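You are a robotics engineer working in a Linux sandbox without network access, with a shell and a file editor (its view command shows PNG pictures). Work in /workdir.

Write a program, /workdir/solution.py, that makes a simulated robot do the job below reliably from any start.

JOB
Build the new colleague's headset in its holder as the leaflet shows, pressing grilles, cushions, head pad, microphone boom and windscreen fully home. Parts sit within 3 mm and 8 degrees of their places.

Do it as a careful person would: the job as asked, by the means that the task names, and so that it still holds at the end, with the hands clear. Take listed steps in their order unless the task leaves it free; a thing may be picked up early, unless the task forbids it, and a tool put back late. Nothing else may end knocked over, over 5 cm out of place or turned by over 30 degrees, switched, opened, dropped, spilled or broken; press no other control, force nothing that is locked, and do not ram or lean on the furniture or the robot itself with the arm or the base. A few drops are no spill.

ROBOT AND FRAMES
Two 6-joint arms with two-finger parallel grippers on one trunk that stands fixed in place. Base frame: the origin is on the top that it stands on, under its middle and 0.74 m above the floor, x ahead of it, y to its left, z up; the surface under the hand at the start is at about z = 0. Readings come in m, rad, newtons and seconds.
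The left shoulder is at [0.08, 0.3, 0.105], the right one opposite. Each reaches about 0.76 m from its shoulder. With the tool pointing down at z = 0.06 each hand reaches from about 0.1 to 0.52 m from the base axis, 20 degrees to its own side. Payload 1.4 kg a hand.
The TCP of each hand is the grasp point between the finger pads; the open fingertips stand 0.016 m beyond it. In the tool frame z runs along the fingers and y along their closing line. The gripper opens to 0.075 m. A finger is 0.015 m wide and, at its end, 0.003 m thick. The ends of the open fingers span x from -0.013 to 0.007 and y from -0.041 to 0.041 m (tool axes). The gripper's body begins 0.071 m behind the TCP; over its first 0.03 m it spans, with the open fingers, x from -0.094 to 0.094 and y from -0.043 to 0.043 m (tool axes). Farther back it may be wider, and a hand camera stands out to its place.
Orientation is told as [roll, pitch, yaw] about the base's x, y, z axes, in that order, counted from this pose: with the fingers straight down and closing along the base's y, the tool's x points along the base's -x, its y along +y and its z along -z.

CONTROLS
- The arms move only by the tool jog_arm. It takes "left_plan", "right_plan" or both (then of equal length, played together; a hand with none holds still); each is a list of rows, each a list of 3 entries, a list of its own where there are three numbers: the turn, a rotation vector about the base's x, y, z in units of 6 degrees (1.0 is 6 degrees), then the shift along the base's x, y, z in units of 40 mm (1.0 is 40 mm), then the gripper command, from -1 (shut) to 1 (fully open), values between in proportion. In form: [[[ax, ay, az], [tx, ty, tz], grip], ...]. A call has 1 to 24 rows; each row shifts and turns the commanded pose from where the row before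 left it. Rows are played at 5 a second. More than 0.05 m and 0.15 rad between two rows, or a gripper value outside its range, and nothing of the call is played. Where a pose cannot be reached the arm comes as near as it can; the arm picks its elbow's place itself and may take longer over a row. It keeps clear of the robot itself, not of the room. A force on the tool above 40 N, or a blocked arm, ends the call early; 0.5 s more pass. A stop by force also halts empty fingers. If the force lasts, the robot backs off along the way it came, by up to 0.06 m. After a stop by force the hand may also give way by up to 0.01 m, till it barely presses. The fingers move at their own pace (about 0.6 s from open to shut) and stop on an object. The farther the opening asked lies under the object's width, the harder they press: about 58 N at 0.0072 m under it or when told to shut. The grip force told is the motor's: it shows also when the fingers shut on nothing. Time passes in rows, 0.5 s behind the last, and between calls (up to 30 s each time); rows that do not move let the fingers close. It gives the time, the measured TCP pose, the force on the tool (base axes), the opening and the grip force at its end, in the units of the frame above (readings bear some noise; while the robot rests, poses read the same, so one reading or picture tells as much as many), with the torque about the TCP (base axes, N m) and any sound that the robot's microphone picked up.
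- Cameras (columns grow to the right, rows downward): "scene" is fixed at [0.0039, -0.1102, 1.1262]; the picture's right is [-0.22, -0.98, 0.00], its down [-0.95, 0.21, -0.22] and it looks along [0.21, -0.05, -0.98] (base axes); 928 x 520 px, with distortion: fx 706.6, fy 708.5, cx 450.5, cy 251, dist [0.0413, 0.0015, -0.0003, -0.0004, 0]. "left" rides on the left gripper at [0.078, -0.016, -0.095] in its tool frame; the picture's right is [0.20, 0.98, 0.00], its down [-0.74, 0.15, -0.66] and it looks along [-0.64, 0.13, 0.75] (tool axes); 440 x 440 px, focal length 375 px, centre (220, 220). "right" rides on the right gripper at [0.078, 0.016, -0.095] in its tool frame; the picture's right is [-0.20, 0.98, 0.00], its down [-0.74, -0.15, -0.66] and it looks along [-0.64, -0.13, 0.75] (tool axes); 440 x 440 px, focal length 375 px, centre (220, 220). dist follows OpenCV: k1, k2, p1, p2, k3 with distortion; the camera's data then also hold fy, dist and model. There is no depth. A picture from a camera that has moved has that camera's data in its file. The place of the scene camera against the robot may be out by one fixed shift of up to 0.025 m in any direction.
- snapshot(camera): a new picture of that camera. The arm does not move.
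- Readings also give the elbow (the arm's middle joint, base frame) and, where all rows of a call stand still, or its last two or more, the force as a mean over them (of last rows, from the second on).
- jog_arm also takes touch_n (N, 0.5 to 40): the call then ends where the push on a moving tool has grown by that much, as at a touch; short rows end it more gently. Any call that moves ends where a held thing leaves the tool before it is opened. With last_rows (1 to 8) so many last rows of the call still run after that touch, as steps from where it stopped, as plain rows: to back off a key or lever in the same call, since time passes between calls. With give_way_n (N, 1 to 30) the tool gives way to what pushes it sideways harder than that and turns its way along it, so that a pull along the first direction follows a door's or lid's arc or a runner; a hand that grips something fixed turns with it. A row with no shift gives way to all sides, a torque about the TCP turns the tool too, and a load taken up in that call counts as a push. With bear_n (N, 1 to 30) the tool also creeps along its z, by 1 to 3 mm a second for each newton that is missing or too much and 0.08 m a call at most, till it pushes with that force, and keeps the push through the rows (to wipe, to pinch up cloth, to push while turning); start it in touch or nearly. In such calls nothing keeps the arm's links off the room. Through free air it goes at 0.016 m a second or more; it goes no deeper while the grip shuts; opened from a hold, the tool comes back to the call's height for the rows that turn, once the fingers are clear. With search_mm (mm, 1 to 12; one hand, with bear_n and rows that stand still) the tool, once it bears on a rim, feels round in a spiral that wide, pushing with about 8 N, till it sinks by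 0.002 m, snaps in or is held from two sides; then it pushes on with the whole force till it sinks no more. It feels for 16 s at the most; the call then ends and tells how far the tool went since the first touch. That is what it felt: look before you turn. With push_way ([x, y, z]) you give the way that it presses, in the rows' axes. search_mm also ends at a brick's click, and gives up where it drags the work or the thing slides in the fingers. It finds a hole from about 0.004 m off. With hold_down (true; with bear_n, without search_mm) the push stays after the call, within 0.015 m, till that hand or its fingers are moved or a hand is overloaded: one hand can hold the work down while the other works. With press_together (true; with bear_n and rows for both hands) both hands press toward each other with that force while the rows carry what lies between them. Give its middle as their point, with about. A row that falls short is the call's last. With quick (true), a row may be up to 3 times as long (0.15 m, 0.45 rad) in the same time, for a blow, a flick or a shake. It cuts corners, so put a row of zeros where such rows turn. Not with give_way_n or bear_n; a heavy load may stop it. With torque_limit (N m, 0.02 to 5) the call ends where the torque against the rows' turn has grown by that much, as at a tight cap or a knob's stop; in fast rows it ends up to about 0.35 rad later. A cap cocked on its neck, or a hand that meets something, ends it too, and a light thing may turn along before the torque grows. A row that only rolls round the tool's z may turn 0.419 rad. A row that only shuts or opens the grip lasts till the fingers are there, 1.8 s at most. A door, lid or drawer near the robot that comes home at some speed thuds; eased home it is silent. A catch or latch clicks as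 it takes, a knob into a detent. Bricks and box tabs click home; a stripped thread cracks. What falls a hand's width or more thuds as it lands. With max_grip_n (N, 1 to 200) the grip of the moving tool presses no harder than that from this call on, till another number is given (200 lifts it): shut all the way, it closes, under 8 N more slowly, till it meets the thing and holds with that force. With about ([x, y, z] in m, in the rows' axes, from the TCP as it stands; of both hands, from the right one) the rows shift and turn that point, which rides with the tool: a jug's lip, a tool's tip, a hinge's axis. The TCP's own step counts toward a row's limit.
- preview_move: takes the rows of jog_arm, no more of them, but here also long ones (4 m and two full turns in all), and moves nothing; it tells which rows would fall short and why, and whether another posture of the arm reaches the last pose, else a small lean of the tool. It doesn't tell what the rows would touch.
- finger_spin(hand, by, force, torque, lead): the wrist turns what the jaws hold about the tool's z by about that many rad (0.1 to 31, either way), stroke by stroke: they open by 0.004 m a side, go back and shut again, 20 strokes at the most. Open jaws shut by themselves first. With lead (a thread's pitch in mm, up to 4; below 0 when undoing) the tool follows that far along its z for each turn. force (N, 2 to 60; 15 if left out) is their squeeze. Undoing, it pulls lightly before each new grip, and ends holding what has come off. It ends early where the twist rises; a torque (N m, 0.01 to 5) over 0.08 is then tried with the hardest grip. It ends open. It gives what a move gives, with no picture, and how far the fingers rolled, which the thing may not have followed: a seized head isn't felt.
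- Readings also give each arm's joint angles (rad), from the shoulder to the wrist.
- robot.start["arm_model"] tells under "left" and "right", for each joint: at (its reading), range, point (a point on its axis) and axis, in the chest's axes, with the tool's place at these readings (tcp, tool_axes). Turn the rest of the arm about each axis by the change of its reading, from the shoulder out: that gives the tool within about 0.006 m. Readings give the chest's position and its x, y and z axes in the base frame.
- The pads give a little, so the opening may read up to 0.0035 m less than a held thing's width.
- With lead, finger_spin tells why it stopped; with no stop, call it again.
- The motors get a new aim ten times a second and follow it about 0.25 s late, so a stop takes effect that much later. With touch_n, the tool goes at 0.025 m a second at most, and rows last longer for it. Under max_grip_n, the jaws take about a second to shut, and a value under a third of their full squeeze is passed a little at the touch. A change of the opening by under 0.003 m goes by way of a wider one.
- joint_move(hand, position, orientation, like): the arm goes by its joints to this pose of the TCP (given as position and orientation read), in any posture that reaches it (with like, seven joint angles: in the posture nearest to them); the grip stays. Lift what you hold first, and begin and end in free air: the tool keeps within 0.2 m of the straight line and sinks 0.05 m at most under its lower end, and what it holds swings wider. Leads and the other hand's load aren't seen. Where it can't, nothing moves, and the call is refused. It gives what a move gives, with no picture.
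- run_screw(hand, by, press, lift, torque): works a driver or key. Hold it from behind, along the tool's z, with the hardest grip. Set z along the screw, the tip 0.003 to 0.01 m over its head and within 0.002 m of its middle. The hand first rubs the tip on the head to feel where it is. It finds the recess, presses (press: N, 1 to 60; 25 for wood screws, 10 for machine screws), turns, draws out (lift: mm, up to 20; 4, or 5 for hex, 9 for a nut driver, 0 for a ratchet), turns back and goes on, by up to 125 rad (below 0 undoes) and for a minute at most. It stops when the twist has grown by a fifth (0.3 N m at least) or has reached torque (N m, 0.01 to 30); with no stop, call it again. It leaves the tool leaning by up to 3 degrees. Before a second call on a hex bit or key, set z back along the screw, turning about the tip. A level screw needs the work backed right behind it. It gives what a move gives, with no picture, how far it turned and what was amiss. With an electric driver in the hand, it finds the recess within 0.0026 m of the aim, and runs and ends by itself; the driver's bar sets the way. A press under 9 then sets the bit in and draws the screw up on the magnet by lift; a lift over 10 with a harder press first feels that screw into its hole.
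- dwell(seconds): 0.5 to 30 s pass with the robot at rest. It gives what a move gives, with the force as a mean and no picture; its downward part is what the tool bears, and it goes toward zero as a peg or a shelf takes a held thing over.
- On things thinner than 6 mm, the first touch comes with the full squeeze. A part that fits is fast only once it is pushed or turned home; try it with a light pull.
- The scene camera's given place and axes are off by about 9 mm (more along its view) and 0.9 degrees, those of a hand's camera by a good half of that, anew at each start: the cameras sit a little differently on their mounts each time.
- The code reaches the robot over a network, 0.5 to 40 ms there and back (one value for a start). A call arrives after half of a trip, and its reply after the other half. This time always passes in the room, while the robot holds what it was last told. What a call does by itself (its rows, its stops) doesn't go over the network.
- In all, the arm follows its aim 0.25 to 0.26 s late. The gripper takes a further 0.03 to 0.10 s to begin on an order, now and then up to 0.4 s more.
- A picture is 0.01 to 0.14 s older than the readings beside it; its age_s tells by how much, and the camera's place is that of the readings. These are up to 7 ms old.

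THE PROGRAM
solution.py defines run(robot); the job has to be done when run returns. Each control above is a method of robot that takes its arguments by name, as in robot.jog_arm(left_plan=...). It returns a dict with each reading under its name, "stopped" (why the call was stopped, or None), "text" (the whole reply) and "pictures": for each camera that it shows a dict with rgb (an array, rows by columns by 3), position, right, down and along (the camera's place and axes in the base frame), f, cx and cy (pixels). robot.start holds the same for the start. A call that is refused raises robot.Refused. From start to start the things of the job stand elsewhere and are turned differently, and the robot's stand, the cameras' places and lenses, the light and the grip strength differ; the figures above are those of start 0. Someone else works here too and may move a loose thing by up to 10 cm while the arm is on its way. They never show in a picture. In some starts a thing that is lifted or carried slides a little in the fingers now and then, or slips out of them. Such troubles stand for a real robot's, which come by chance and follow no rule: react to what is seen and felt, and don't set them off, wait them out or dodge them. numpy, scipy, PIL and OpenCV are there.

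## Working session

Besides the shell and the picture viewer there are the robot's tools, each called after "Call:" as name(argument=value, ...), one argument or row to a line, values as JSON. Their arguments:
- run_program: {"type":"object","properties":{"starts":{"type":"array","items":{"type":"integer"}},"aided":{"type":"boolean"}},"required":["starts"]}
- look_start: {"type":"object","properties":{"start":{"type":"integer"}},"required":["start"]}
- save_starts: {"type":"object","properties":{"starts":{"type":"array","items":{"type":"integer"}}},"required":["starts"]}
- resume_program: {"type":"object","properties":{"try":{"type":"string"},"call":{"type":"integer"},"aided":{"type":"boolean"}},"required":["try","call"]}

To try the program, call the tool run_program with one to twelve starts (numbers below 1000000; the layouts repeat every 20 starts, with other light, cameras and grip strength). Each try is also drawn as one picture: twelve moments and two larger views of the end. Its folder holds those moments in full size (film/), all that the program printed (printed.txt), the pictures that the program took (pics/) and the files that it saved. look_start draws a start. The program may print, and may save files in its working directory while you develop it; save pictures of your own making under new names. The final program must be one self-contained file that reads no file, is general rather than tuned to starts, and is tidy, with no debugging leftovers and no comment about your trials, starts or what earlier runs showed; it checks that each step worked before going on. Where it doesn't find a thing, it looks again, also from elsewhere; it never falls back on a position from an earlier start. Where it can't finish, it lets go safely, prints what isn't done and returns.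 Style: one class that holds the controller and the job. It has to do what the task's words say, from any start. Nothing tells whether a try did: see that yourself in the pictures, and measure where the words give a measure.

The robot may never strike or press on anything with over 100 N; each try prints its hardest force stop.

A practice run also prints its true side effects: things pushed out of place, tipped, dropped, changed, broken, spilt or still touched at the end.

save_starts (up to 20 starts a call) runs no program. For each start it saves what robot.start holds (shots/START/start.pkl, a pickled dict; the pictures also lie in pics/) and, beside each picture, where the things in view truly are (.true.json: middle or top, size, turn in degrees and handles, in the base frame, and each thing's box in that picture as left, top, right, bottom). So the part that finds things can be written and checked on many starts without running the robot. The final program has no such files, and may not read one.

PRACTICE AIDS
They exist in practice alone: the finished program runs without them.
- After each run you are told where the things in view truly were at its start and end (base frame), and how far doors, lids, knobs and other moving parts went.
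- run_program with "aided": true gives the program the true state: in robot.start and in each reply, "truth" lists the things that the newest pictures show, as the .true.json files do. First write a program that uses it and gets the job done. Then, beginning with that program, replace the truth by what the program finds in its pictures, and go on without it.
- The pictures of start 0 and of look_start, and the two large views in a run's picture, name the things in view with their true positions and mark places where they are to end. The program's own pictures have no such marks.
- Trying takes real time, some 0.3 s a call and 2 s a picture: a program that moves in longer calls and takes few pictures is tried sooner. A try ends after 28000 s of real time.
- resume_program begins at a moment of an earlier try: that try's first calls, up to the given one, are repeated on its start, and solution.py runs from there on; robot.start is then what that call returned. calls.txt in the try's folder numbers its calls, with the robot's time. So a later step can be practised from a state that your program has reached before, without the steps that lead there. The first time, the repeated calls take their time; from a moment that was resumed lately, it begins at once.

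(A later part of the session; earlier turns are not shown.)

```bash
cd /workdir && cat src/7_building.py src/9_run.py; (timeout 550 python3 why.py 048_start83 0.287 0.214 CUSHION 0 730 > /tmp/why83.txt 2>&1 &) ; ./tr.sh 048_start83 0 800 | tail -60
```

```text
    # ------------------------------------------------------------ building

    def see_work(self, arm):
        """Looks at the held part and at the headset in one picture."""
        view = self.look(arm)
        return self.see_held(arm, view) and self.see_holder(arm, view)

    def aim_at(self, step, seat, back):
        """The tool's pose with the held part this far before its seat."""
        return self.holder() @ shifted(seat, -step.way * back) @ inverse(self.part())

    def nose(self, step):
        """The held part's leading end in the tool's frame."""
        return carry(self.part(), [step.kind.nose])[0]

    def off_seat(self, arm, step):
        """How far the held part's nose still has to go, and how far it lies beside its way."""
        off = carry(step.seat - inverse(self.holder()) @ self.tool(arm) @ self.part(), [step.kind.nose])[0]
        return off @ step.way, np.linalg.norm(np.cross(off, step.way))

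    def unlatched(self):
        """How many of the mounted parts' catches are open, by the sounds heard."""
        return sum(s.snaps for s in self.mounted) - self.snaps + self.pops

    def line_up(self, arm, step, seat):
        """Brings the held part's nose just before its seat's mouth."""
        way = self.holder()[:3, :3] @ step.way
        self.steer(arm, self.aim_at(step, seat, step.stroke + 0.003))
        for tolerance in np.geomspace(0.0007, 0.0018, 9):
            if not self.see_work(arm):
                return False
            if self.trim(arm, self.aim_at(step, seat, step.stroke + 0.002), self.nose(step), way, tolerance, 0.002):
                return True
        return self.see_work(arm) and self.off_seat(arm, step)[1] < 0.0025

    def push_home(self, arm, step, seat):
        """Pushes the held part in, harder each time it sticks, till it snaps or, if it only rests there, is down."""
        way, snaps, stuck, blind = self.holder()[:3, :3] @ step.way, self.snaps, 0, 0
        short = self.off_seat(arm, step)[0]
        for _ in range(len(step.forces) + 6):
            force, nose, before = step.forces[stuck], step.kind.nose, short
            rock = step.wobble * (stuck > 2) * np.array([0, np.cos(2.4 * stuck), np.sin(2.4 * stuck)])
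            rocked = seat @ pose(nose, turn(rock)) @ pose(-nose)
            aim = self.aim_at(step, rocked, max(short - 0.008, min(short, 0) - 0.002))
            self.press(arm, aim, self.nose(step), way * force)
            if self.snaps > snaps:
                return True
            self.loosen(HOLDER, spread((0.0003, 0.0003, 0), (0, 0, 0.003)))
            blind = 0 if self.see_work(arm) else blind + 1
            short, aside = self.off_seat(arm, step)
            if aside > 0.004 and not step.wobble or force > 8 and short > step.stroke - 0.0015 or blind > 4:
                return False
            if short < 0.0013 and (not step.snaps or force > 8 and not step.wobble):
                return True
            stuck += before - short < 0.003
            if stuck == len(step.forces):
                break
        return not step.wobble and short < 0.0017

    def back_off(self, arm, way):
        """Draws the hand a little out of the headset. If the headset comes along, the hand returns: False."""
        start, before = self.tool(arm), self.camera(arm, self.x)
        self.shift(arm, 0.007 * way)
        view = self.look(arm)
        if arm.held is not None:
            self.see_held(arm, view)
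        stayed, came = (free_fit(view, self.assembly(), T @ self.holder(), spread(0.0007, 0.003), 2).support
                        for T in (pose(), view.camera @ inverse(before)))
        free = came < max(stayed + 0.1, 0.4)
        if not free:
            self.steer(arm, start)
        return free

    def draw_out(self, arm, step, seat):
        """Takes the held part back to before its seat. False if it is stuck there."""
        short, aside = self.off_seat(arm, step)
        outside = short > step.stroke or step.kind.lying and aside > 0.005
        free = outside or self.back_off(arm, -self.holder()[:3, :3] @ step.way)
        if free:
            self.steer(arm, self.aim_at(step, seat, step.stroke + 0.012), 0.005)
        return free

    def release(self, arm):
        """Opens the fingers in the headset, less wide where they wedge in it, and draws them out."""
        kind, arm.held, way = arm.held, None, upward(self.tool(arm))
        self.set_grip(arm, kind.ajar)
        for attempt in range(3):
            if attempt or self.width(arm) < kind.ajar - 0.0009:
                self.set_grip(arm, (kind.width + self.width(arm)) / 2)
            if self.back_off(arm, way):
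                break
        self.shift(arm, 0.033 * way)
        self.loosen(HOLDER, spread((0.0005, 0.0005, 0), (0, 0, 0.005)))

    def mount(self, arm, step):
        """Puts the held part into its seat and lets go. False if it didn't get there."""
        kind = step.kind
        cost = self.reach_seat(arm, step, inverse(self.part())[None])[0]
        seat = step.seat @ kind.spins[cost.argmin()]
        if not (np.isfinite(cost.min()) and self.travel(arm, self.aim_at(step, seat, step.stroke + 0.018))):
            return False
        for _ in range(4):
            seen = self.see_work(arm)
            slid = np.linalg.norm(carry(kind.spins @ inverse(self.part()), [PADS]) - kind.pinch, axis=2).min()
            if slid > step.leeway:
                break
            home = seen and self.line_up(arm, step, seat) and self.push_home(arm, step, seat)
            self.relax(arm)
            if not home and self.draw_out(arm, step, seat):
                continue
            snapped, grip = step.snaps and self.unlatched() < 0, inverse(self.part())
            self.release(arm)
            if self.sits(arm, step, seat) or snapped:
                return True
            if not self.grasp(arm, kind, grip, kind.caught):
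                self.miss(kind, (self.holder() @ seat)[:3, 3])
                break
            if not self.draw_out(arm, step, seat):
                self.release(arm)
                return True
        return False

    def sits(self, arm, step, seat):
        """Looks whether the part that was let go lies in line with its seat. As it lies, it is the part at hand."""
        view = self.look(arm)
        self.mounted.append(step)
        self.see_holder(arm, view)
        self.mounted.pop()
        T = self.holder() @ seat
        view, doubt = self.blank_before(view, step.kind, T), spread((0.002, 0.002, 0.001), (0.03, 0.03, 0.1))
        fits = [free_fit(view, step.kind.shape, start, doubt, 4) for start in shifted(T, AROUND)]
        found = max(fits, key=lambda f: f.support)
        self.part_anchor = pose(laid_flat(view, found.pose, T[2, 3])[:3, 3], T[:3, :3])
        self.forget(PART, doubt)
        aside = np.cross((inverse(self.holder()) @ self.part() - seat)[:3, 3], step.way)
        return found.support > 0.3 and np.linalg.norm(aside) < 0.0025

    def poke(self, step):
        """Presses a mounted part on with the fingertips till a catch snaps."""
        H, solids, snaps = self.holder(), self.solids(frame=False), self.snaps
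        way, leans = H[:3, :3] @ step.way, np.radians([0, 12, -12, 24, -24])
        hands = spun(2, heading(H) + np.radians([[90], [-90]])) @ spun(1, leans) @ DOWN @ pose(-TIPS)
        tools = shifted(hands.reshape(-1, 4, 4), carry(H @ step.seat, [step.poke[:3]])[0])
        cost = np.array([self.rate(arm, shifted(tools, -0.012 * way), step.poke[3], solids) + 4 * tools[:, 2, 2]
                         + 2 * np.linalg.norm(arm.model.point[0] - H[:3, 3]) for arm in self.arms])
        which, best = np.unravel_index(cost.argmin(), cost.shape)
        arm, tool = self.arms[which], inverse(H) @ tools[best]
        self.prepare(arm)
        arm.grip = step.poke[3]
        if np.isfinite(cost.min()) and self.travel(arm, shifted(self.holder() @ tool, 0.02 * (UP - way))):
            self.see_holder(arm, self.look(arm))
            self.steer(arm, shifted(self.holder() @ tool, -0.006 * way))
            for force in sorted(set(step.forces))[1:]:
                if self.snaps == snaps:
                    self.press(arm, self.holder() @ tool, TIPS, way * force)
            self.relax(arm)
            self.steer(arm, shifted(self.holder() @ tool, -0.006 * way))
            self.lift(arm)

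    def fasten(self):
        """Presses the mounted parts home again, the latest first, as long as a catch is open."""
        for step in [s for s in self.mounted[::-1] if s.snaps] * 2:
            if self.unlatched() > 0:
                self.poke(step)
        if self.unlatched() > 0:
            names = ", ".join(s.kind.name for s in self.mounted if s.snaps)
            print("One of these parts was pressed home but not heard to snap in:", names)
        self.snaps += self.unlatched()

    def inspect(self, arm):
        """Makes sure that the headset still lies in its holder."""
        self.loosen(HOLDER, spread((0.002, 0.002, 0), (0, 0, 0.02)))
        for span in (0.2, 0.27, 0.16):
            view = self.look_from(arm, *self.outlooks(arm, carry(self.holder(), [(0.03, 0, 0.04)])[0], span))
            if view is not None and self.see_holder(arm, view):
                return
        raise RuntimeError("the headset isn't seen in its holder")

    def carry_out(self, step):
        """Gets a step's part into its seat, in as many goes as that takes."""
        self.tried = []
        for attempt in range(50):
            try:
                self.empty_hands()
                self.fasten()
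                arm = self.fetch(step, 0.02 * attempt)
                if arm is not None:
                    if self.mount(arm, step):
                        self.mounted.append(step)
                        return
                    self.empty_hands()
                    self.inspect(arm)
            except InterruptedError as drop:
                self.follow_drop(*drop.args)
        raise RuntimeError(f"the {step.kind.name} doesn't get into its place")

    def build(self):
        """Does the job. Whatever stops it, what the hands hold is set down and the arms are drawn back."""
        try:
            self.get_bearings()
            for step in STEPS:
                self.carry_out(step)
            self.fasten()
        except Exception as trouble:
            print(f"Stopped: {trouble}. Not mounted:", ", ".join(s.kind.name for s in STEPS[len(self.mounted):]))
        try:
            self.empty_hands()
            for arm in self.arms:
                self.park(arm)
        except Exception as trouble:
            print(f"The hands aren't clear: {trouble}")


def run(robot):
    HeadsetBuilder(robot).build()
[264] learn see_part ok sup 0.77 n 329 surp 0 [ 1. -0.7 -0.4 1.6 2.9 -4.5]
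[266] learn see_part ok sup 0.76 n 356 surp 0 [-0.4 -0.2 -0.2 1.9 -0.3 -1.4]
[267] press 2 F [-0.3 -1.2 8.1]
[268] FEEL True shift 0.0 tip now 0.2 F [-0.3, -1.2, 8.1] mount [-0. 0. 0.]
[270] learn see_part ok sup 0.78 n 359 surp 0 [ 0. 0.3 0.1 1. -0.3 -0.2]
[273] < pick True
[273] > mount right grille
[276] work True [ 1.6 -2. 25. -3.4 -5.7 -3.8] w 49.3
[278] work True [-1.1 -0.1 8.5 1.8 4.5 -5.8] w 49.3
[280] work True [-0.3 0.3 7.5 5. 2.1 -2.9] w 49.3
[281] HEARD snap
[281] press 0 F [ 0.3 -0.4 2.4]
[281] < push_home True
[285] BACK True stayed 0.36 came 0.13 moved 5.9 w 58.3
[287] learn see_holder WIDE 0.50 sup 0.50 n 547 surp 0 [ 0.6 0.7 0.7 -0.7 0.4 0.6]
[287] CHECK True grille 0.80 [ 0. -0.1 0. ]
[287] < mount True
[287] < carry_out None
[287] > carry_out cushion
[287] > pick right cushion
[292] learn see_part ok sup 0.90 n 142 surp 1 [-2.1 -1.2 -1.9 1.5 4.6 -4. ]
[294] learn see_part ok sup 0.89 n 159 surp 0 [-0.2 0.1 -0.2 0.2 0.9 -1. ]
[295] press 2 F [ 1.5 -0.4 6.3]
[296] FEEL True shift -0.7 tip now 0.7 F [1.5, -0.4, 6.3] mount [-0. -0. 0.]
[298] learn see_part ok sup 0.87 n 161 surp 0 [ 0.3 0.4 0.3 -0.2 2.2 -3.2]
[300] learn see_part ok sup 0.85 n 168 surp 0 [ 0.1 0. -0.1 0.1 1.5 -1.6]
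[302] learn see_part ok sup 0.88 n 160 surp 0 [ 0.6 0.6 0.2 -0. -1.2 2.2]
[304] learn see_part ok sup 0.88 n 160 surp 0 [ 0.3 0.1 0.5 -0.4 -0.3 0.2]
[306] learn see_part ok sup 0.86 n 162 surp 0 [ 0.1 0.2 0. -0.1 0.6 -0.5]
[309] < pick True
[309] > mount right cushion
[313] work True [ -0.3 -2.7 35.8 12.4 7.5 -13.8] w 57.0
[315] work True [ 0.1 -0. 21.7 3.2 -2. 6.9] w 57.0
[317] work True [-0.5 0.1 18.9 4.6 3.6 13. ] w 57.0
[318] press 0 F [ 0.6 -1. 0.3]
[319] work True [-0.1 0. 10.3 1. 5.5 7.8] w 57.0
[320] press 0 F [ 0. -0.1 0.5]
[321] work True [ 0.3 -0.1 4.4 0.2 -0.5 9.4] w 57.0
[322] press 0 F [0.9 0.6 2.3]
[323] work True [-0.3 -0. 0.8 -2.1 -0.9 11. ] w 57.0
[324] press 0 F [ 0.1 -0.4 2. ]
[325] work True [-0.3 -0. 0.7 -2.4 -0.8 12.6] w 57.0
[326] HEARD snap
[326] press 3 F [1.5 0.3 8.5]
[326] < push_home True
[330] BACK True stayed 0.44 came 0.15 moved 9.6 w 66.0
[332] CHECK True cushion 0.88 [-0.1 -0.1 0. ]
[332] < mount True
[332] < carry_out None
[332] > carry_out cushion
glance [332] [335]
[335] > calibrate left
[341] learn see_fingers ok sup 0.75 n 220 surp 0 [-1.3 1. 1.5 -1.9 0.4 -2.4]
[341] learn see_holder WIDE 0.14 sup 0.61 n 568 surp 2 [ 0.8 7.5 6.3 -16.3 -9.3 34.8]
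[344] learn see_fingers ok sup 0.58 n 214 surp 0 [-0.1 -0. 0. -1.2 2.8 -1.6]
[348] learn see_fingers WIDE 0.59 sup 0.59 n 231 surp 0 [-0. 0. -0. -0.4 -0.2 -0.3]
[348] learn see_holder WIDE 0.38 sup 0.60 n 426 surp 7 [-0.9 5.3 3.5 -7.7 1.7 0.7]
[352] learn see_fingers ok sup 0.72 n 224 surp 0 [ 0. 0. -0.1 0.2 0. -0.2]
[352] < calibrate True
glance [356] [361] [366] [371] [375] [378] [385] [388] [392] [399] [407] [411] [418] [423] [431] [438] [441] [444] [447] [454] [458] [465] [468] [475] [482] [486] [490] [498] [503] [510] [514] [517] [524] [530] [536] [539] [543] [550] [555] [561] [569] [576] [579] [587] [594] [599] [606] [613] [620] [624] [631] [635] [639] [646] [653] [657] [663] [668] [675] [682] [686] [690] [697] [704] [708] [711] [715] [722]
```

```bash
cd /workdir && cat src/3_pictures.py; sleep 120; cat /tmp/why83.txt
```

```text
# ---------------------------------------------------------------- pictures

def view_of(picture):
    axes = Rotation.from_matrix(np.c_[picture["right"], picture["down"], picture["along"]]).as_matrix()
    rgb = picture["rgb"].astype(np.float32)
    return Record(rgb=rgb, f=np.array([picture["f"], picture.get("fy", picture["f"])]),
                  centre=np.array([picture["cx"], picture["cy"]]) - 0.5, k=picture.get("dist", [0])[0],
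                  camera=pose(picture["position"], axes), hidden=np.zeros(rgb.shape[:2], bool), colours=None)


def pixels(view, points):
    """Pixels of points given in the camera's frame."""
    u = points[..., :2] / np.maximum(points[..., 2:], 0.01)
    return u * (1 + view.k * np.minimum((u * u).sum(-1, keepdims=True), 1)) * view.f + view.centre


def grown(mask, by):
    return cv2.dilate(mask.astype(np.uint8), np.ones((2 * by + 1,) * 2, np.uint8)) > 0


def paint(view, shape, T):
    """Per pixel the highest layer of a shape that stands at T in the camera's frame."""
    image = np.zeros(view.hidden.shape, np.uint8)
    for p in sorted(shape, key=lambda p: p.layer):
        seen = carry(T, p.points)
        if seen[:, 2].max() > 0.01:
            uv = np.clip(pixels(view, seen), -3000, 3000)
            cv2.fillConvexPoly(image, cv2.convexHull(np.int32(np.round(uv * 16))), int(p.layer), shift=4)
    return image


def colours(view):
    """Masks of the colours in a picture, judged against the bluish table around each pixel."""
    if view.colours is None:
        r, g, b = np.log(cv2.GaussianBlur(view.rgb, (0, 0), 0.7) + 6).transpose(2, 0, 1)
        mix = np.dstack([r - b, g - (r + b) / 2, (r + g + b) / 3])
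        some = mix[::4, ::4][mix[::4, ::4, 2] >= min(3.9, mix[::4, ::4, 2].max())]
        table = np.median(some[some[:, 0] <= np.percentile(some[:, 0], 15)], 0)
        small = cv2.resize(mix - table, None, fx=0.25, fy=0.25, interpolation=cv2.INTER_AREA).astype(np.float32)
        around = np.zeros_like(small)
        for tolerance in (0.12, 0.07, 0.07, 0.07):
            weight = (abs(small - around) < (tolerance, 0.07, 0.7)).all(2).astype(np.float32)
            near, far = ([cv2.GaussianBlur(v, (0, 0), blur) for v in (small * weight[..., None], weight)]
                         for blur in (4, 15))
            around = (near[0] + 0.05 * far[0]) / (near[1] + 0.05 * far[1] + 1e-5)[..., None]
        warm, green, light = (mix - table - cv2.resize(around, mix.shape[1::-1])).transpose(2, 0, 1)
        masks = {"table": (abs(warm) < 0.11) & (abs(green) < 0.08) & (light > -0.7),
                 "green": green > 0.15, "blue": warm < -0.2, "dark": light < -0.4,
                 "orange": (warm > 0.65) & (green > -0.12 - 0.1 * warm),
                 "red": (warm > 0.5) & (green < -0.12 - 0.1 * warm),
                 "grey": (warm > 0.11) & (warm < 0.55) & (abs(green) < 0.12) & (abs(light + 0.1) < 0.5),
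                 "pale": (warm > 0.15) & (warm < 0.75) & (abs(green) < 0.12) & (light > -0.55)}
        masks["thing"], masks["plain"] = ~masks["table"], ~grown(~masks["blue"], 2)
        masks["blue"], masks["by red"] = ~grown(~grown(masks["blue"], 3), 3), masks["thing"] & grown(masks["red"], 60)
        view.colours = {**masks, **{"not " + k: ~v for k, v in masks.items()},
                        **{"near " + k: grown(masks[k], 1) for k in ("dark", "thing")}}
    return view.colours


def shows(view, colour, points):
    """For points in the base frame: 1 where the picture has this colour, 0 where not, NaN where it can't tell."""
    seen = (points - view.camera[:3, 3]) @ view.camera[:3, :3]
    uv = np.round(pixels(view, seen)).astype(int)
    u, v = np.moveaxis(np.clip(uv, 0, np.array(view.hidden.shape[::-1]) - 1), -1, 0)
    blind = (u != uv[..., 0]) | (v != uv[..., 1]) | (seen[..., 2] < 0.03) | view.hidden[v, u]
    return np.where(blind, np.nan, colours(view)[colour][v, u])


def match(view, marks, places, least, unseen=0.5, top=0.0):
    """How well a picture shows marks at places (rows of x, y, z, yaw); what falls under least gets 0.
    What should lie around a thing is, behind it, looked for over its top."""
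    score, live, eye = np.ones(len(places)), np.arange(len(places)), view.camera[:3, 3]
    for colour, points in marks:
        x, y, z, yaw = places[live].T[..., None]
        c, s, (px, py, pz) = np.cos(yaw), np.sin(yaw), points.T * MM
        px, py = c * px - s * py, s * px + c * py
        if top and colour.startswith(("table", "not")):
            pz = np.where(px * (x - eye[0]) + py * (y - eye[1]) > 0, top, pz)
        seen = shows(view, colour, np.stack([x + px, y + py, z + pz], -1))
        share = np.nan_to_num(seen, nan=unseen).mean(1)
        score[live] *= np.nan_to_num(seen, nan=0.85).mean(1) ** 2 if colour == "table" else share
        live = live[score[live] >= least]
    return score * (score >= least)


def peaks(places, score, radius):
    """The separate best places, each as the mean of the nearly as good ones around it, with its score."""
    places, score, found = places[score > 0], score[score > 0], []
    while len(score):
        best = score.argmax()
        off = places - places[best]
        off[:, 3] = (off[:, 3] + np.pi) % (2 * np.pi) - np.pi
        near = np.hypot(*off[:, :2].T) < radius
        x, y, z, yaw = places[best] + off[near & (score > 0.9 * score[best]) & (abs(off[:, 3]) < 0.4)].mean(0)
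        found.append((flat(x, y, yaw, z), score[best]))
        places, score = places[~near], score[~near]
    return found


def spot(view, marks, cells, yaws, least, z=0.0, top=0.0):
    """The poses where a picture shows these marks. The first mark is looked for over the given cells."""
    colour, points = marks[0]
    key = points.mean(0) * MM
    cells = cells[shows(view, "thing" if len(yaws) == 1 else colour, cells + (z + key[2]) * UP + (
        points[0] * MM - key) * (len(yaws) == 1)) == 1]
    places = (cells[:, None] - carry(spun(2, yaws), [key * (1, 1, 0)])[:, 0] + z * UP).reshape(-1, 3)
    places = np.c_[places, np.tile(yaws, len(cells))]
    return peaks(places, match(view, marks, places, least, top=top), 0.035)


def spot_parts(view, kind, cells, least):
    long = kind.size[0] > 2 * kind.size[1]
    if long:
        cells = cells[np.nansum(shows(view, "table", cells[:, None] + ring(32, count=4) * MM), 1) >= 2]
    return spot(view, kind.marks, cells, kind.yaws if long else np.zeros(1), least, kind.rest, kind.size[2] - kind.rest)


# ---------------------------------------------------------------- fitting outlines

AROUND = np.r_[[(0, 0, 0)], ring(3.5, count=6)] * MM


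def outline(view, shape, T):
    """Visible points on the outlines of a shape at T in the camera's frame, with their outward normals."""
    eye = inverse(T)[:3, 3]
    shape = [p for p in shape if p.facing is None or
             np.dot(p.facing[0], eye - p.points[0]) > p.facing[1] * np.linalg.norm(eye - p.points[0])]
    found = [np.zeros((0, 9))]
    for p in shape:
        seen = carry(T, p.points)
        if p.tone is None or seen[:, 2].min() < 0.015:
            continue
        uv = pixels(view, seen)
        a = cv2.convexHull(uv.astype(np.float32), returnPoints=False).ravel()
        b = np.roll(a, -1)
        run = uv[b] - uv[a]
        length = np.hypot(*run.T) + 1e-9
        ends = np.cumsum(length)
        s = np.arange(1.5, min(ends[-1], 4000) * (ends[-1] > 10), 3)
        k = np.searchsorted(ends, s)
        t = 1 - (ends[k] - s) / length[k]
        t = (t * seen[a[k], 2] / (t * seen[a[k], 2] + (1 - t) * seen[b[k], 2]))[:, None]
        found.append(np.c_[p.points[a[k]] * (1 - t) + p.points[b[k]] * t, run[k, ::-1] * (1, -1) / length[k, None],
                           np.tile((*TONES[p.tone], p.layer), (len(k), 1))])
    found = np.vstack(found)
    uv = pixels(view, carry(T, found[:, :3]))
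    inside = ((uv > 4) & (uv < np.array(view.hidden.shape[::-1]) - 5)).all(1)
    found, uv, layers = found[inside], uv[inside], paint(view, shape, T)
    inner, outer = (tuple(np.int32(np.round(uv + side * found[:, 3:5])).T[::-1]) for side in (-1, 2))
    found = found[(layers[inner] <= found[:, 8]) & (layers[outer] < found[:, 8]) & ~view.hidden[inner]]
    return Record(points=found[:, :3], normal=found[:, 3:5], tone=found[:, 5:8])


def nearest_edges(view, uv, edge, width):
    """For each outline point the offset along its normal to the likeliest edge in the picture, and its worth."""
    reach = int(np.clip(2.5 * width, 3, 30))
    s = np.arange(-2 * reach - 5, 2 * reach + 6) / 2
    across = (uv[:, None] + s[None, :, None] * edge.normal[:, None]).astype(np.float32)
    along = (edge.normal[:, None, ::-1] * (1, -1)).astype(np.float32)
    colour = sum(cv2.remap(view.rgb, across + k * along, None, cv2.INTER_LINEAR, borderMode=cv2.BORDER_REPLICATE)
                 for k in (-1, 0, 1)) / 3
    glossy = (edge.tone == TONES["blue"]).all(1)
    colour[glossy] = grey_opening(colour[glossy], (1, 9, 1))  # wipes out thin highlights
    tone = np.einsum("nsc,nc->ns", np.log(colour + 10), edge.tone)
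    gate = np.where(edge.tone.any(1)[:, None], np.clip((tone[:, :-10] - tone[:, 10:]) / 0.2, 0, 1), 0.7)
    level = (colour[:, :-10] + colour[:, 10:]).mean(2) / 2 + 25
    slope, s = np.linalg.norm(colour[:, 6:-4] - colour[:, 4:-6], axis=2) / level, s[6:-6]
    left, mid, right = slope[:, :-2], slope[:, 1:-1], slope[:, 2:]
    worth = (mid >= left) * (mid > right) * gate[:, 1:-1] * mid ** 2 / (mid ** 2 + 0.12 ** 2)
    best = (worth * np.sqrt(mid) * np.exp(-0.5 * (s / width) ** 2)).argmax(1)
    left, mid, right, worth = (v[np.arange(len(best)), best] for v in (left, mid, right, worth))
    return s[best] + np.clip(0.25 * (right - left) / np.maximum(2 * mid - left - right, 1e-6), -.5, .5), worth


def fit(view, shape, guess, prior, start, widths):
    """Fits a shape's outline to a picture, in the camera's frame. prior is the covariance of a nudge of guess,
    widths are the rounds' search widths in pixels. Gives the pose, what the picture tells of it and the
    share of the outline that lies on edges."""
    T, stiffness = start, np.linalg.inv(prior)
    for width in widths:
        edge = outline(view, shape, T)
        if len(edge.points) < 12:
            return Record(pose=T, information=np.zeros((6, 6)), support=0.0, count=0, surprise=0.0)
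        lever = edge.points @ T[:3, :3].T
        seen = lever + T[:3, 3]
        across = edge.normal * view.f / seen[:, 2:]
        pull = np.c_[across, -(across * seen[:, :2]).sum(1) / seen[:, 2]]
        J = np.c_[pull, np.cross(lever, pull)]
        offset, worth = nearest_edges(view, pixels(view, seen), edge, width)
        away, step = step_between(guess, T), np.zeros(6)
        for scale in (width, 0.7 * width, 0.5 * width):
            weight = worth / (1 + ((offset - J @ step) / scale) ** 2) ** 2 / (2 + width ** 2)
            information = J.T @ (J * weight[:, None])
            step = np.linalg.solve(information + stiffness, J.T @ (weight * offset) - stiffness @ away)
        T = nudge(T, step)
    hit = worth * np.exp(-0.5 * ((offset - J @ step) / 0.8) ** 2)
    return Record(pose=T, information=information, support=hit.sum() / (len(hit) + 8), count=len(hit),
                  surprise=(away + step) @ stiffness @ (away + step))


def edge_doubt(view, shape, T):
    """The covariance that edges lying a little off give to the fitted pose of a shape near T."""
    points = carry(T, np.vstack([p.points for p in shape]))
    ray, radius = points.mean(0), np.linalg.norm(np.ptp(points, axis=0)) / 3
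    share = 0.3 * np.linalg.norm(ray) / view.f[0] / radius
    return spread(0.00015, share) + np.outer(*[np.r_[ray * share, 0, 0, 0]] * 2)


def best_fit(view, shape, guess, prior, starts, first_width):
    """The best fit from several starting poses."""
    widths = np.geomspace(max(first_width, 2), 1.3, 3 + int(first_width / 3))
    found = max((fit(view, shape, guess, prior, start, widths) for start in starts), key=lambda f: f.support)
    return fit(view, shape, guess, prior, found.pose, (1.2, 1.2))


def free_fit(view, shape, T, doubt, first_width):
    """Fits a shape near T in the base frame, where the covariance doubt is given too."""
    back = inverse(view.camera)
    axes = np.kron(np.eye(2), back[:3, :3])
    return best_fit(view, shape, back @ T, axes @ doubt @ axes.T, [back @ T], first_width)


def laid_flat(view, T, height):
    """A pose in the camera's frame as the level pose at this height that looks the same."""
    T, eye = view.camera @ T, view.camera[:3, 3]
    return flat(*(eye + (T[:3, 3] - eye) * (height - eye[2]) / (T[2, 3] - eye[2]))[:2], heading(T), height)


def fit_part(view, kind, T):
    """Fits a part that was spotted at T, whichever way it is turned. Its score also asks for table around it."""
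    def tried(start):
        found = free_fit(view, kind.shape, start, spread((0.006, 0.006, 0.004), (0.03, 0.03, 0.3)),
                         0.004 * view.f[0] / distance(view.camera, T))
        body = paint(view, kind.shape, found.pose) > 0
        around = grown(body, 4) & ~grown(body, 2) & ~view.hidden
        table, apart = (colours(view)[colour][around].sum() / (around.sum() + 1)
                        for colour in ("table", "not " + kind.marks[0][0]))
        found.score = found.support * apart * (1 + table) / 2 * (found.count + 8) / (found.count + 20)
        found.shown = np.isfinite(shows(view, "table", carry(view.camera @ found.pose, part_balls(kind)[:, :3]))).mean()
        found.shown *= (body & ~view.hidden).sum() / (body.sum() + 1)
        return found

    fits = [tried(T @ spun(2, yaw)) for yaw in ([0] if kind.size[0] > 2 * kind.size[1] else kind.yaws)]
    best = max(fits, key=lambda f: f.score)
    if 0.12 < best.support < 0.55:
        fits += map(tried, shifted(laid_flat(view, best.pose, kind.rest), 2 * AROUND))
    return max(fits, key=lambda f: f.score)


def sightings(view, kind, T, score, least):
    """Lists a part that was spotted at T with this score, if its outline or its colours bear that out. It is sure
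    if most of it is in view, it shows its main colour and its outline scores over least; else it is a hint."""
    found, (colour, points) = fit_part(view, kind, T), kind.marks[0]
    if found.score * found.shown < 0.2 and score * found.shown < 0.65:
        return []
    T = laid_flat(view, found.pose, kind.rest)
    coloured = np.nansum(shows(view, colour, carry(T, points * MM))) > len(points) / 4
    sure = found.score > least and found.shown > 0.6 and coloured
    return [Record(kind=kind, pose=T, sure=sure, score=found.score if sure else max(found.score, score * found.shown))]


# ---------------------------------------------------------------- parts that lie anyhow

def spot_blobs(view, kind, cells):
    marks = [(kind.tint, ring(min(0.3 * kind.size[1] / MM, 7), 8)), ("table", ring(kind.size[0] / 2 / MM + 14))]
    return spot(view, marks, cells, [0], 0.4)


def edge_map(view, known):
    """By the direction of its normal (in eight steps) and by pixel: whether an edge other than the known runs near."""
    rgb = cv2.GaussianBlur(view.rgb, (0, 0), 0.8)
    dy, dx = np.gradient(rgb, axis=(0, 1)) / (rgb.mean(2, keepdims=True) + 25)
    slope = ((dx + 1j * dy) ** 2).sum(2)
    worth = abs(slope) / (abs(slope) + 0.06 ** 2) * ~known
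    maps = [worth * np.maximum(np.cos(np.angle(slope) - k * np.pi / 4), 0) ** 3 for k in range(8)]
    maps = [cv2.blur(cv2.dilate(edges, np.ones((6, 6))), (3, 3)) for edges in maps]
    return np.pad(np.where(view.hidden, 0.4, maps), ((0, 0), (1, 1), (1, 1)), constant_values=0.4)


def coloured_cells(views, kind, cells):
    """Those cells around which two or more views show a part's colour."""
    count, hits = np.zeros((2, len(cells)))
    for view in views:
        seen = shows(view, kind.tint, cells[:, None] + ring(0.38 * kind.size[1], count=6) @ view.camera[:3, :3].T)
        count, hits = count + np.isfinite(seen).sum(1), hits + np.nansum(seen, 1)
    return cells[(count > 8) & (hits > 0.55 * count)]


def attitudes(kind):
    """Turns about a part's core: those that give its outline all its looks, and those that hardly change these."""
    pitch, flips = min(15, 0.5 / kind.size[0]), spun(1, np.radians(HALF_TURN))
    axes = []
    for rise in np.radians(np.arange(0, 91, pitch)):
        span = 360 if rise else 180
        yaws = np.linspace(0, span * DEG, 1 + int(span * np.cos(rise) / pitch), endpoint=False)
        axes.append(spun(2, yaws) @ spun(1, -rise))
    axes = np.vstack(axes)
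    if kind.lying:
        return (axes[:, None] @ flips).reshape(-1, 4, 4), flips
    if kind.round:
        return axes @ spun(1, np.pi / 2), (flips[:, None] @ spun(2, kind.yaws)).reshape(-1, 4, 4)
    return ((axes[:, None] @ spun(0, np.radians([0, 30, 60]))).reshape(-1, 4, 4),
            (flips[:, None] @ spun(0, np.radians([0, 90, 180, 270]))).reshape(-1, 4, 4))


def rough_poses(views, kind, cells):
    """Poses of a part's core, at some of these cells, whose outline lies on edges in all views; the best first."""
    hull = [piece(carry(inverse(kind.core), kind.hull) / MM, "any", 1)]
    turns, found = attitudes(kind)[0], []
    scores = np.ones((len(turns), len(cells)), np.float32)
    for view in views:
        back, bare = inverse(view.camera), Record(**{**vars(view), "hidden": np.zeros_like(view.hidden)})
        seen = carry(back, cells).astype(np.float32)
        middle = np.average(seen, 0, np.isfinite(shows(view, "table", cells)) + 1e-9)
        for score, R in zip(scores, back[:3, :3] @ turns[:, :3, :3]):
            edge = outline(bare, hull, pose(middle, R))
            some = np.linspace(0, len(edge.points), 20 * (len(edge.points) > 0), endpoint=False).astype(int)
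            way = np.round(np.arctan2(*edge.normal[some].T[::-1]) * 8 / np.pi).astype(int) % 8
            uv = pixels(view, seen[:, None] + np.float32(edge.points[some] @ R.T))
            uv = np.clip(uv + 1.5, 0, len(view.rgb) + 1).astype(int)
            score *= view.edges[way, uv[..., 1], uv[..., 0]].sum(1) / 20 + 0.1
    best = np.argpartition(-scores, min(600, scores.size - 1), None)[:600]
    for turn_number, cell in zip(*np.unravel_index(best[(-scores.flat[best]).argsort()], scores.shape)):
        T = shifted(turns[turn_number], cells[cell])
        near = [other for other in found if distance(T, other) < 0.015]
        if len(near) < 4 and all(np.linalg.norm(step_between(T, other) * (60, 60, 60, 2, 2, 2)) > 1 for other in near):
            found.append(T)
    return found


def likeness(view, kind, T):
    """The share of the points on a part at T that show their due colours, on the face where it is least."""
    shares = [1.0]
    for colour, points, facing in kind.faces:
        points = carry(T, points * MM)
        toward = view.camera[:3, 3] - points.mean(0)
        if facing is None or T[:3, :3] @ facing @ toward > 0.4 * np.linalg.norm(toward):
            shares.append(np.nan_to_num(shows(view, colour, points), nan=0.8).mean())
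    return min(shares)


def fit_in_views(views, kind, T):
    """Fits a part near T to several views at once. Its score counts how much of its outline agrees beyond chance."""
    for width in (6, 3):
        doubt, fits = spread(0.0007 * width, 0.03 * width), []
        for view in views:
            fits.append(free_fit(view, kind.shape, T, doubt, width))
            axes = np.kron(np.eye(2), view.camera[:3, :3])
            doubt = np.linalg.inv(np.linalg.inv(doubt) + axes @ fits[-1].information @ axes.T) + spread(0.0015, 0.02)
            T = view.camera @ fits[-1].pose
    score = sum(f.count * (f.support * (0.2 + 0.8 * likeness(view, kind, view.camera @ f.pose)) - 0.22)
                for f, view in zip(fits, views))
    return Record(kind=kind, pose=T, score=score, sure=True)
```

View /workdir/runs/048_start83/film.png

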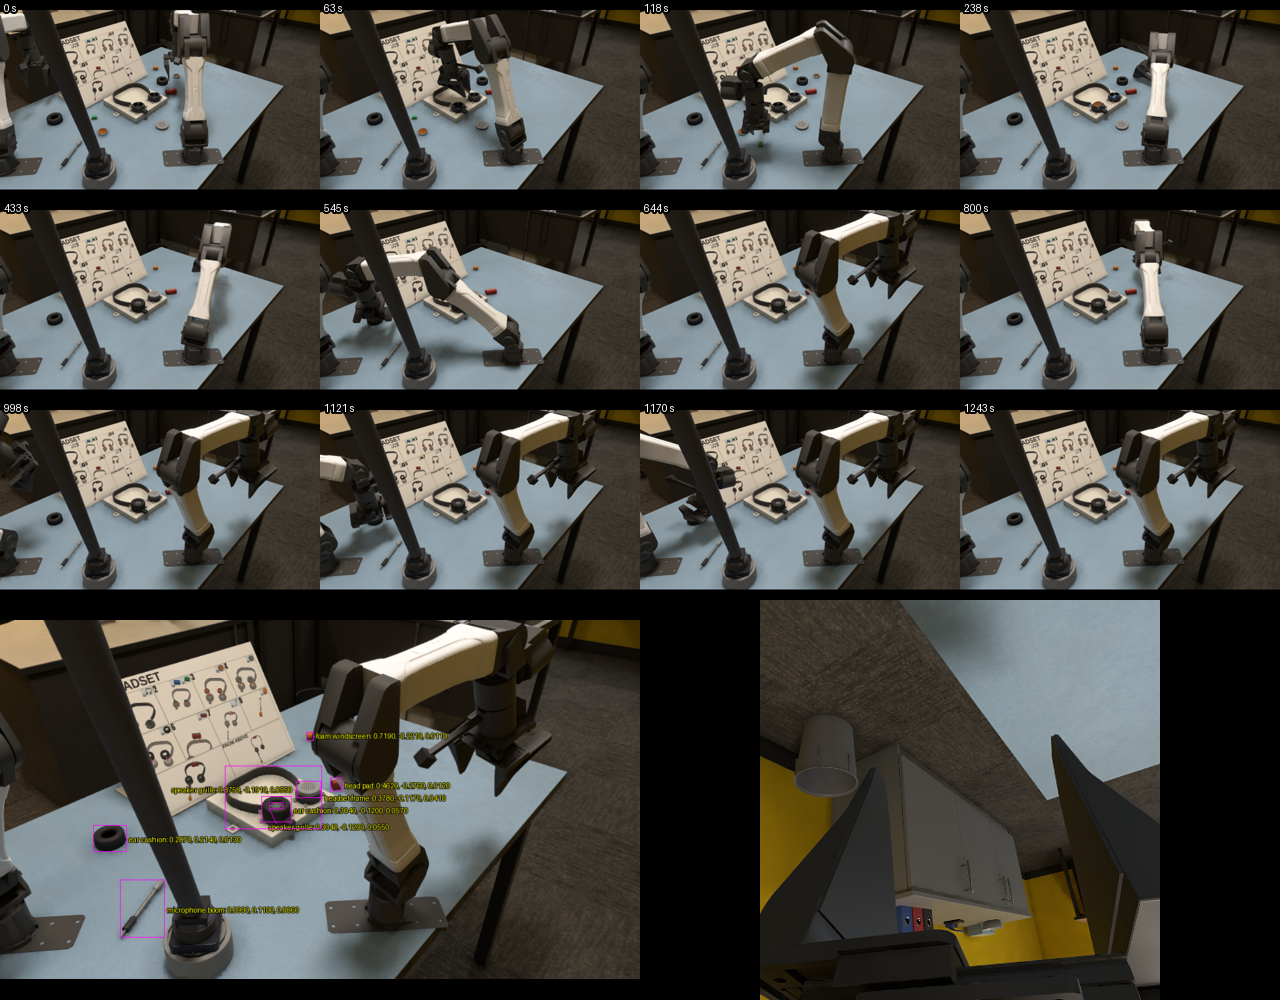

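```bash
cd /workdir && sleep 150; cat /tmp/why83.txt; ps aux | grep why.py | head -3
```

```text
30 scene d 1.05 [(array([0.28 , 0.215]), 1.0), (array([0.236, 0.201]), 0.23)] odds 1.000
30 scene d 1.05 [(array([0.281, 0.216]), 1.0), (array([0.236, 0.201]), 0.23)] odds 1.000
30 scene d 1.05 [(array([0.28 , 0.215]), 1.0), (array([0.236, 0.201]), 0.23)] odds 1.000
30 scene d 1.05 [(array([0.28 , 0.215]), 1.0), (array([0.236, 0.201]), 0.23)] odds 1.000
   glance 30 [0.28 0.06] 0.2
37 right d 0.29 [(array([0.286, 0.212]), 0.44), (array([0.272, 0.174]), 0.32)] fit sup 0.75 score 0.55 shown 0.05 n 27odds 1.000
   glance 178 [ 0.62 -0.32] 0.2
   glance 332 [ 0.44 -0.27] 0.2
   glance 335 [0.26 0.2 ] 0.2
355 left d 0.19 [(array([0.283, 0.219]), 0.95), (array([0.249, 0.229]), 0.16)] fit sup 0.88 score 0.75 shown 1.00 n 138odds 1.000
356 scene d 1.05 [(array([0.245, 0.225]), 0.38), (array([0.251, 0.25 ]), 0.33)] odds 0.100
   glance 356 [0.16 0.36] 0.27
   glance 361 [ 0.56 -0.42] 0.2
   glance 366 [ 0.61 -0.58] 0.2
371 scene d 1.05 [(array([0.28 , 0.214]), 1.0), (array([0.261, 0.243]), 0.26)] odds 0.100
   glance 371 [0.   0.31] 0.27
   glance 375 [ 0.68 -0.23] 0.2
   glance 378 [0.26 0.2 ] 0.2
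384 left d 0.19 [(array([0.284, 0.223]), 0.95), (array([0.248, 0.232]), 0.24)] fit sup 0.83 score 0.67 shown 1.00 n 135odds 0.100
385 scene d 1.05 [(array([0.246, 0.206]), 0.43), (array([0.256, 0.24 ]), 0.36)] odds 0.010
   glance 385 [ 0.12 -0.37] 0.27
   glance 388 [0.24 0.2 ] 0.2
391 left d 0.20 [(array([0.273, 0.221]), 0.9), (array([0.236, 0.222]), 0.18)] fit sup 0.83 score 0.68 shown 0.81 n 112odds 0.010
392 scene d 1.05 [(array([0.252, 0.202]), 0.61), (array([0.264, 0.237]), 0.37)] odds 0.001
   glance 392 [ 0.35 -0.71] 0.27
   glance 399 [0.25 0.2 ] 0.2
406 left d 0.20 [(array([0.278, 0.22 ]), 0.89), (array([0.257, 0.198]), 0.24)] fit sup 0.86 score 0.70 shown 1.00 n 130odds 0.001
407 scene d 1.05 [(array([0.258, 0.234]), 0.47), (array([0.267, 0.176]), 0.42)] odds 0.000
   glance 407 [0.15 0.48] 0.27
   glance 411 [ 0.57 -0.42] 0.2
   glance 418 [0.27 0.18] 0.2
422 right d 0.21 [(array([0.287, 0.219]), 0.93), (array([0.25 , 0.226]), 0.25)] fit sup 0.91 score 0.83 shown 0.96 n 113odds 0.000
423 scene d 1.05 [(array([0.256, 0.206]), 0.41), (array([0.256, 0.252]), 0.31)] odds 0.000
   glance 423 [-0.03 -0.33] 0.27
   glance 431 [ 0.68 -0.23] 0.2
438 scene d 1.05 [(array([0.28 , 0.214]), 1.0), (array([0.261, 0.243]), 0.26)] odds 0.000
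   glance 438 [ 0.17 -0.54] 0.27
   glance 441 [ 0.8  -0.33] 0.2
   glance 444 [ 0.68 -0.23] 0.2
   glance 447 [0.26 0.2 ] 0.2
453 left d 0.19 [(array([0.286, 0.222]), 0.95), (array([0.248, 0.232]), 0.25)] fit sup 0.83 score 0.67 shown 1.00 n 134odds 0.000
454 scene d 1.05 [(array([0.248, 0.209]), 0.43), (array([0.257, 0.242]), 0.36)] odds 0.000
   glance 454 [0.08 0.  ] 0.27
   glance 458 [ 0.56 -0.42] 0.2
   glance 465 [ 0.68 -0.22] 0.2
   glance 468 [0.25 0.21] 0.2
474 left d 0.20 [(array([0.273, 0.221]), 0.93), (array([0.244, 0.196]), 0.14)] fit sup 0.82 score 0.67 shown 0.83 n 112odds 0.000
475 scene d 1.05 [(array([0.254, 0.205]), 0.73), (array([0.266, 0.236]), 0.38)] odds 0.000
   glance 475 [-0.    0.36] 0.27
   glance 482 [ 0.74 -0.57] 0.2
   glance 486 [ 0.55 -0.41] 0.2
   glance 490 [0.25 0.2 ] 0.2
497 left d 0.20 [(array([0.283, 0.221]), 0.95), (array([0.256, 0.196]), 0.23)] fit sup 0.83 score 0.68 shown 1.00 n 134odds 0.000
498 scene d 1.05 [(array([0.246, 0.222]), 0.34), (array([0.256, 0.245]), 0.33)] odds 0.000
   glance 498 [0.3  0.44] 0.27
   glance 503 [ 0.56 -0.42] 0.2
510 scene d 1.05 [(array([0.28 , 0.214]), 1.0), (array([0.261, 0.243]), 0.26)] odds 0.000
   glance 510 [ 0.44 -0.8 ] 0.27
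   glance 514 [ 0.68 -0.23] 0.2
   glance 517 [0.26 0.2 ] 0.2
523 left d 0.19 [(array([0.286, 0.222]), 0.95), (array([0.248, 0.228]), 0.26)] fit sup 0.83 score 0.66 shown 1.00 n 134odds 0.000
524 scene d 1.05 [(array([0.251, 0.216]), 0.39), (array([0.266, 0.252]), 0.24)] odds 0.000
   glance 524 [ 0.01 -0.38] 0.27
   glance 530 [ 0.57 -0.42] 0.2
536 scene d 1.05 [(array([0.28 , 0.214]), 1.0), (array([0.261, 0.243]), 0.26)] odds 0.000
   glance 536 [0.42 0.02] 0.27
   glance 539 [ 0.68 -0.23] 0.2
   glance 543 [0.26 0.2 ] 0.2
549 left d 0.20 [(array([0.28 , 0.219]), 0.93), (array([0.244, 0.23 ]), 0.2)] fit sup 0.85 score 0.71 shown 1.00 n 130odds 0.000
550 scene d 1.05 [(array([0.256, 0.208]), 0.69), (array([0.275, 0.241]), 0.32)] odds 0.000
   glance 550 [0.   0.38] 0.27
   glance 555 [ 0.57 -0.42] 0.2
   glance 561 [0.25 0.2 ] 0.2
568 left d 0.20 [(array([0.279, 0.221]), 0.89), (array([0.244, 0.232]), 0.2)] fit sup 0.85 score 0.71 shown 1.00 n 130odds 0.000
569 scene d 1.05 [(array([0.258, 0.21 ]), 0.61), (array([0.272, 0.24 ]), 0.36)] odds 0.000
   glance 569 [ 0.52 -0.12] 0.27
   glance 576 [ 0.56 -0.42] 0.2
   glance 579 [0.25 0.2 ] 0.2
586 left d 0.19 [(array([0.283, 0.217]), 0.98), (array([0.247, 0.234]), 0.16)] fit sup 0.90 score 0.80 shown 1.00 n 135odds 0.000
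587 scene d 1.05 [(array([0.24, 0.2 ]), 0.35), (array([0.244, 0.24 ]), 0.2)] odds 0.000
   glance 587 [ 0.41 -0.55] 0.27
   glance 594 [ 0.55 -0.6 ] 0.2
599 scene d 1.05 [(array([0.28 , 0.214]), 1.0), (array([0.261, 0.243]), 0.26)] odds 0.000
   glance 599 [-0.05  0.1 ] 0.27
   glance 606 [ 0.68 -0.23] 0.2
   glance 613 [0.26 0.2 ] 0.2
619 left d 0.19 [(array([0.284, 0.223]), 0.95), (array([0.248, 0.232]), 0.25)] fit sup 0.82 score 0.66 shown 1.00 n 134odds 0.000
620 scene d 1.05 [(array([0.256, 0.229]), 0.37), (array([0.253, 0.191]), 0.32)] odds 0.000
   glance 620 [0.44 0.33] 0.27
   glance 624 [ 0.68 -0.23] 0.2
631 scene d 1.05 [(array([0.28 , 0.214]), 1.0), (array([0.261, 0.243]), 0.26)] odds 0.000
   glance 631 [-0.05 -0.07] 0.27
   glance 635 [ 0.68 -0.23] 0.2
   glance 639 [0.26 0.2 ] 0.2
645 left d 0.19 [(array([0.283, 0.22 ]), 0.87), (array([0.248, 0.23 ]), 0.25)] fit sup 0.85 score 0.69 shown 1.00 n 136odds 0.000
646 scene d 1.05 [(array([0.25 , 0.214]), 0.37), (array([0.255, 0.238]), 0.36)] odds 0.000
   glance 646 [ 0.77 -0.01] 0.27
   glance 653 [ 0.56 -0.42] 0.2
657 scene d 1.05 [(array([0.28 , 0.214]), 1.0), (array([0.261, 0.243]), 0.26)] odds 0.000
   glance 657 [0.5  0.57] 0.27
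   glance 663 [ 0.68 -0.23] 0.2
   glance 668 [0.26 0.2 ] 0.2
674 left d 0.19 [(array([0.282, 0.219]), 0.98), (array([0.247, 0.234]), 0.19)] fit sup 0.90 score 0.83 shown 1.00 n 139odds 0.000
675 scene d 1.05 [(array([0.232, 0.204]), 0.31), (array([0.276, 0.176]), 0.18)] odds 0.000
   glance 675 [-0.16 -0.84] 0.27
682 scene d 1.05 [(array([0.28 , 0.214]), 1.0), (array([0.261, 0.243]), 0.26)] odds 0.000
   glance 682 [ 0.05 -0.78] 0.27
   glance 686 [ 0.68 -0.23] 0.2
   glance 690 [0.26 0.2 ] 0.2
696 left d 0.19 [(array([0.284, 0.223]), 0.93), (array([0.248, 0.23 ]), 0.24)] fit sup 0.83 score 0.69 shown 1.00 n 136odds 0.000
697 scene d 1.05 [(array([0.258, 0.23 ]), 0.37), (array([0.244, 0.204]), 0.36)] odds 0.000
   glance 697 [ 0.2  -0.84] 0.27
704 scene d 1.05 [(array([0.28 , 0.214]), 1.0), (array([0.261, 0.243]), 0.26)] odds 0.000
   glance 704 [ 0.05 -0.68] 0.27
   glance 708 [ 0.37 -0.62] 0.2
   glance 711 [ 0.68 -0.23] 0.2
   glance 715 [0.26 0.2 ] 0.2
721 left d 0.19 [(array([0.284, 0.223]), 0.95), (array([0.248, 0.23 ]), 0.24)] fit sup 0.84 score 0.69 shown 1.00 n 137odds 0.000
722 scene d 1.05 [(array([0.258, 0.236]), 0.37), (array([0.24 , 0.204]), 0.36)] odds 0.000
   glance 722 [ 0.01 -0.52] 0.27
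Stopped: no cushion was found within reach. Not mounted: cushion, head pad, microphone boom, windscreen
agent    14876  0.0  0.0   4320  2596 ?        S    09:47   0:00 grep why.py
```

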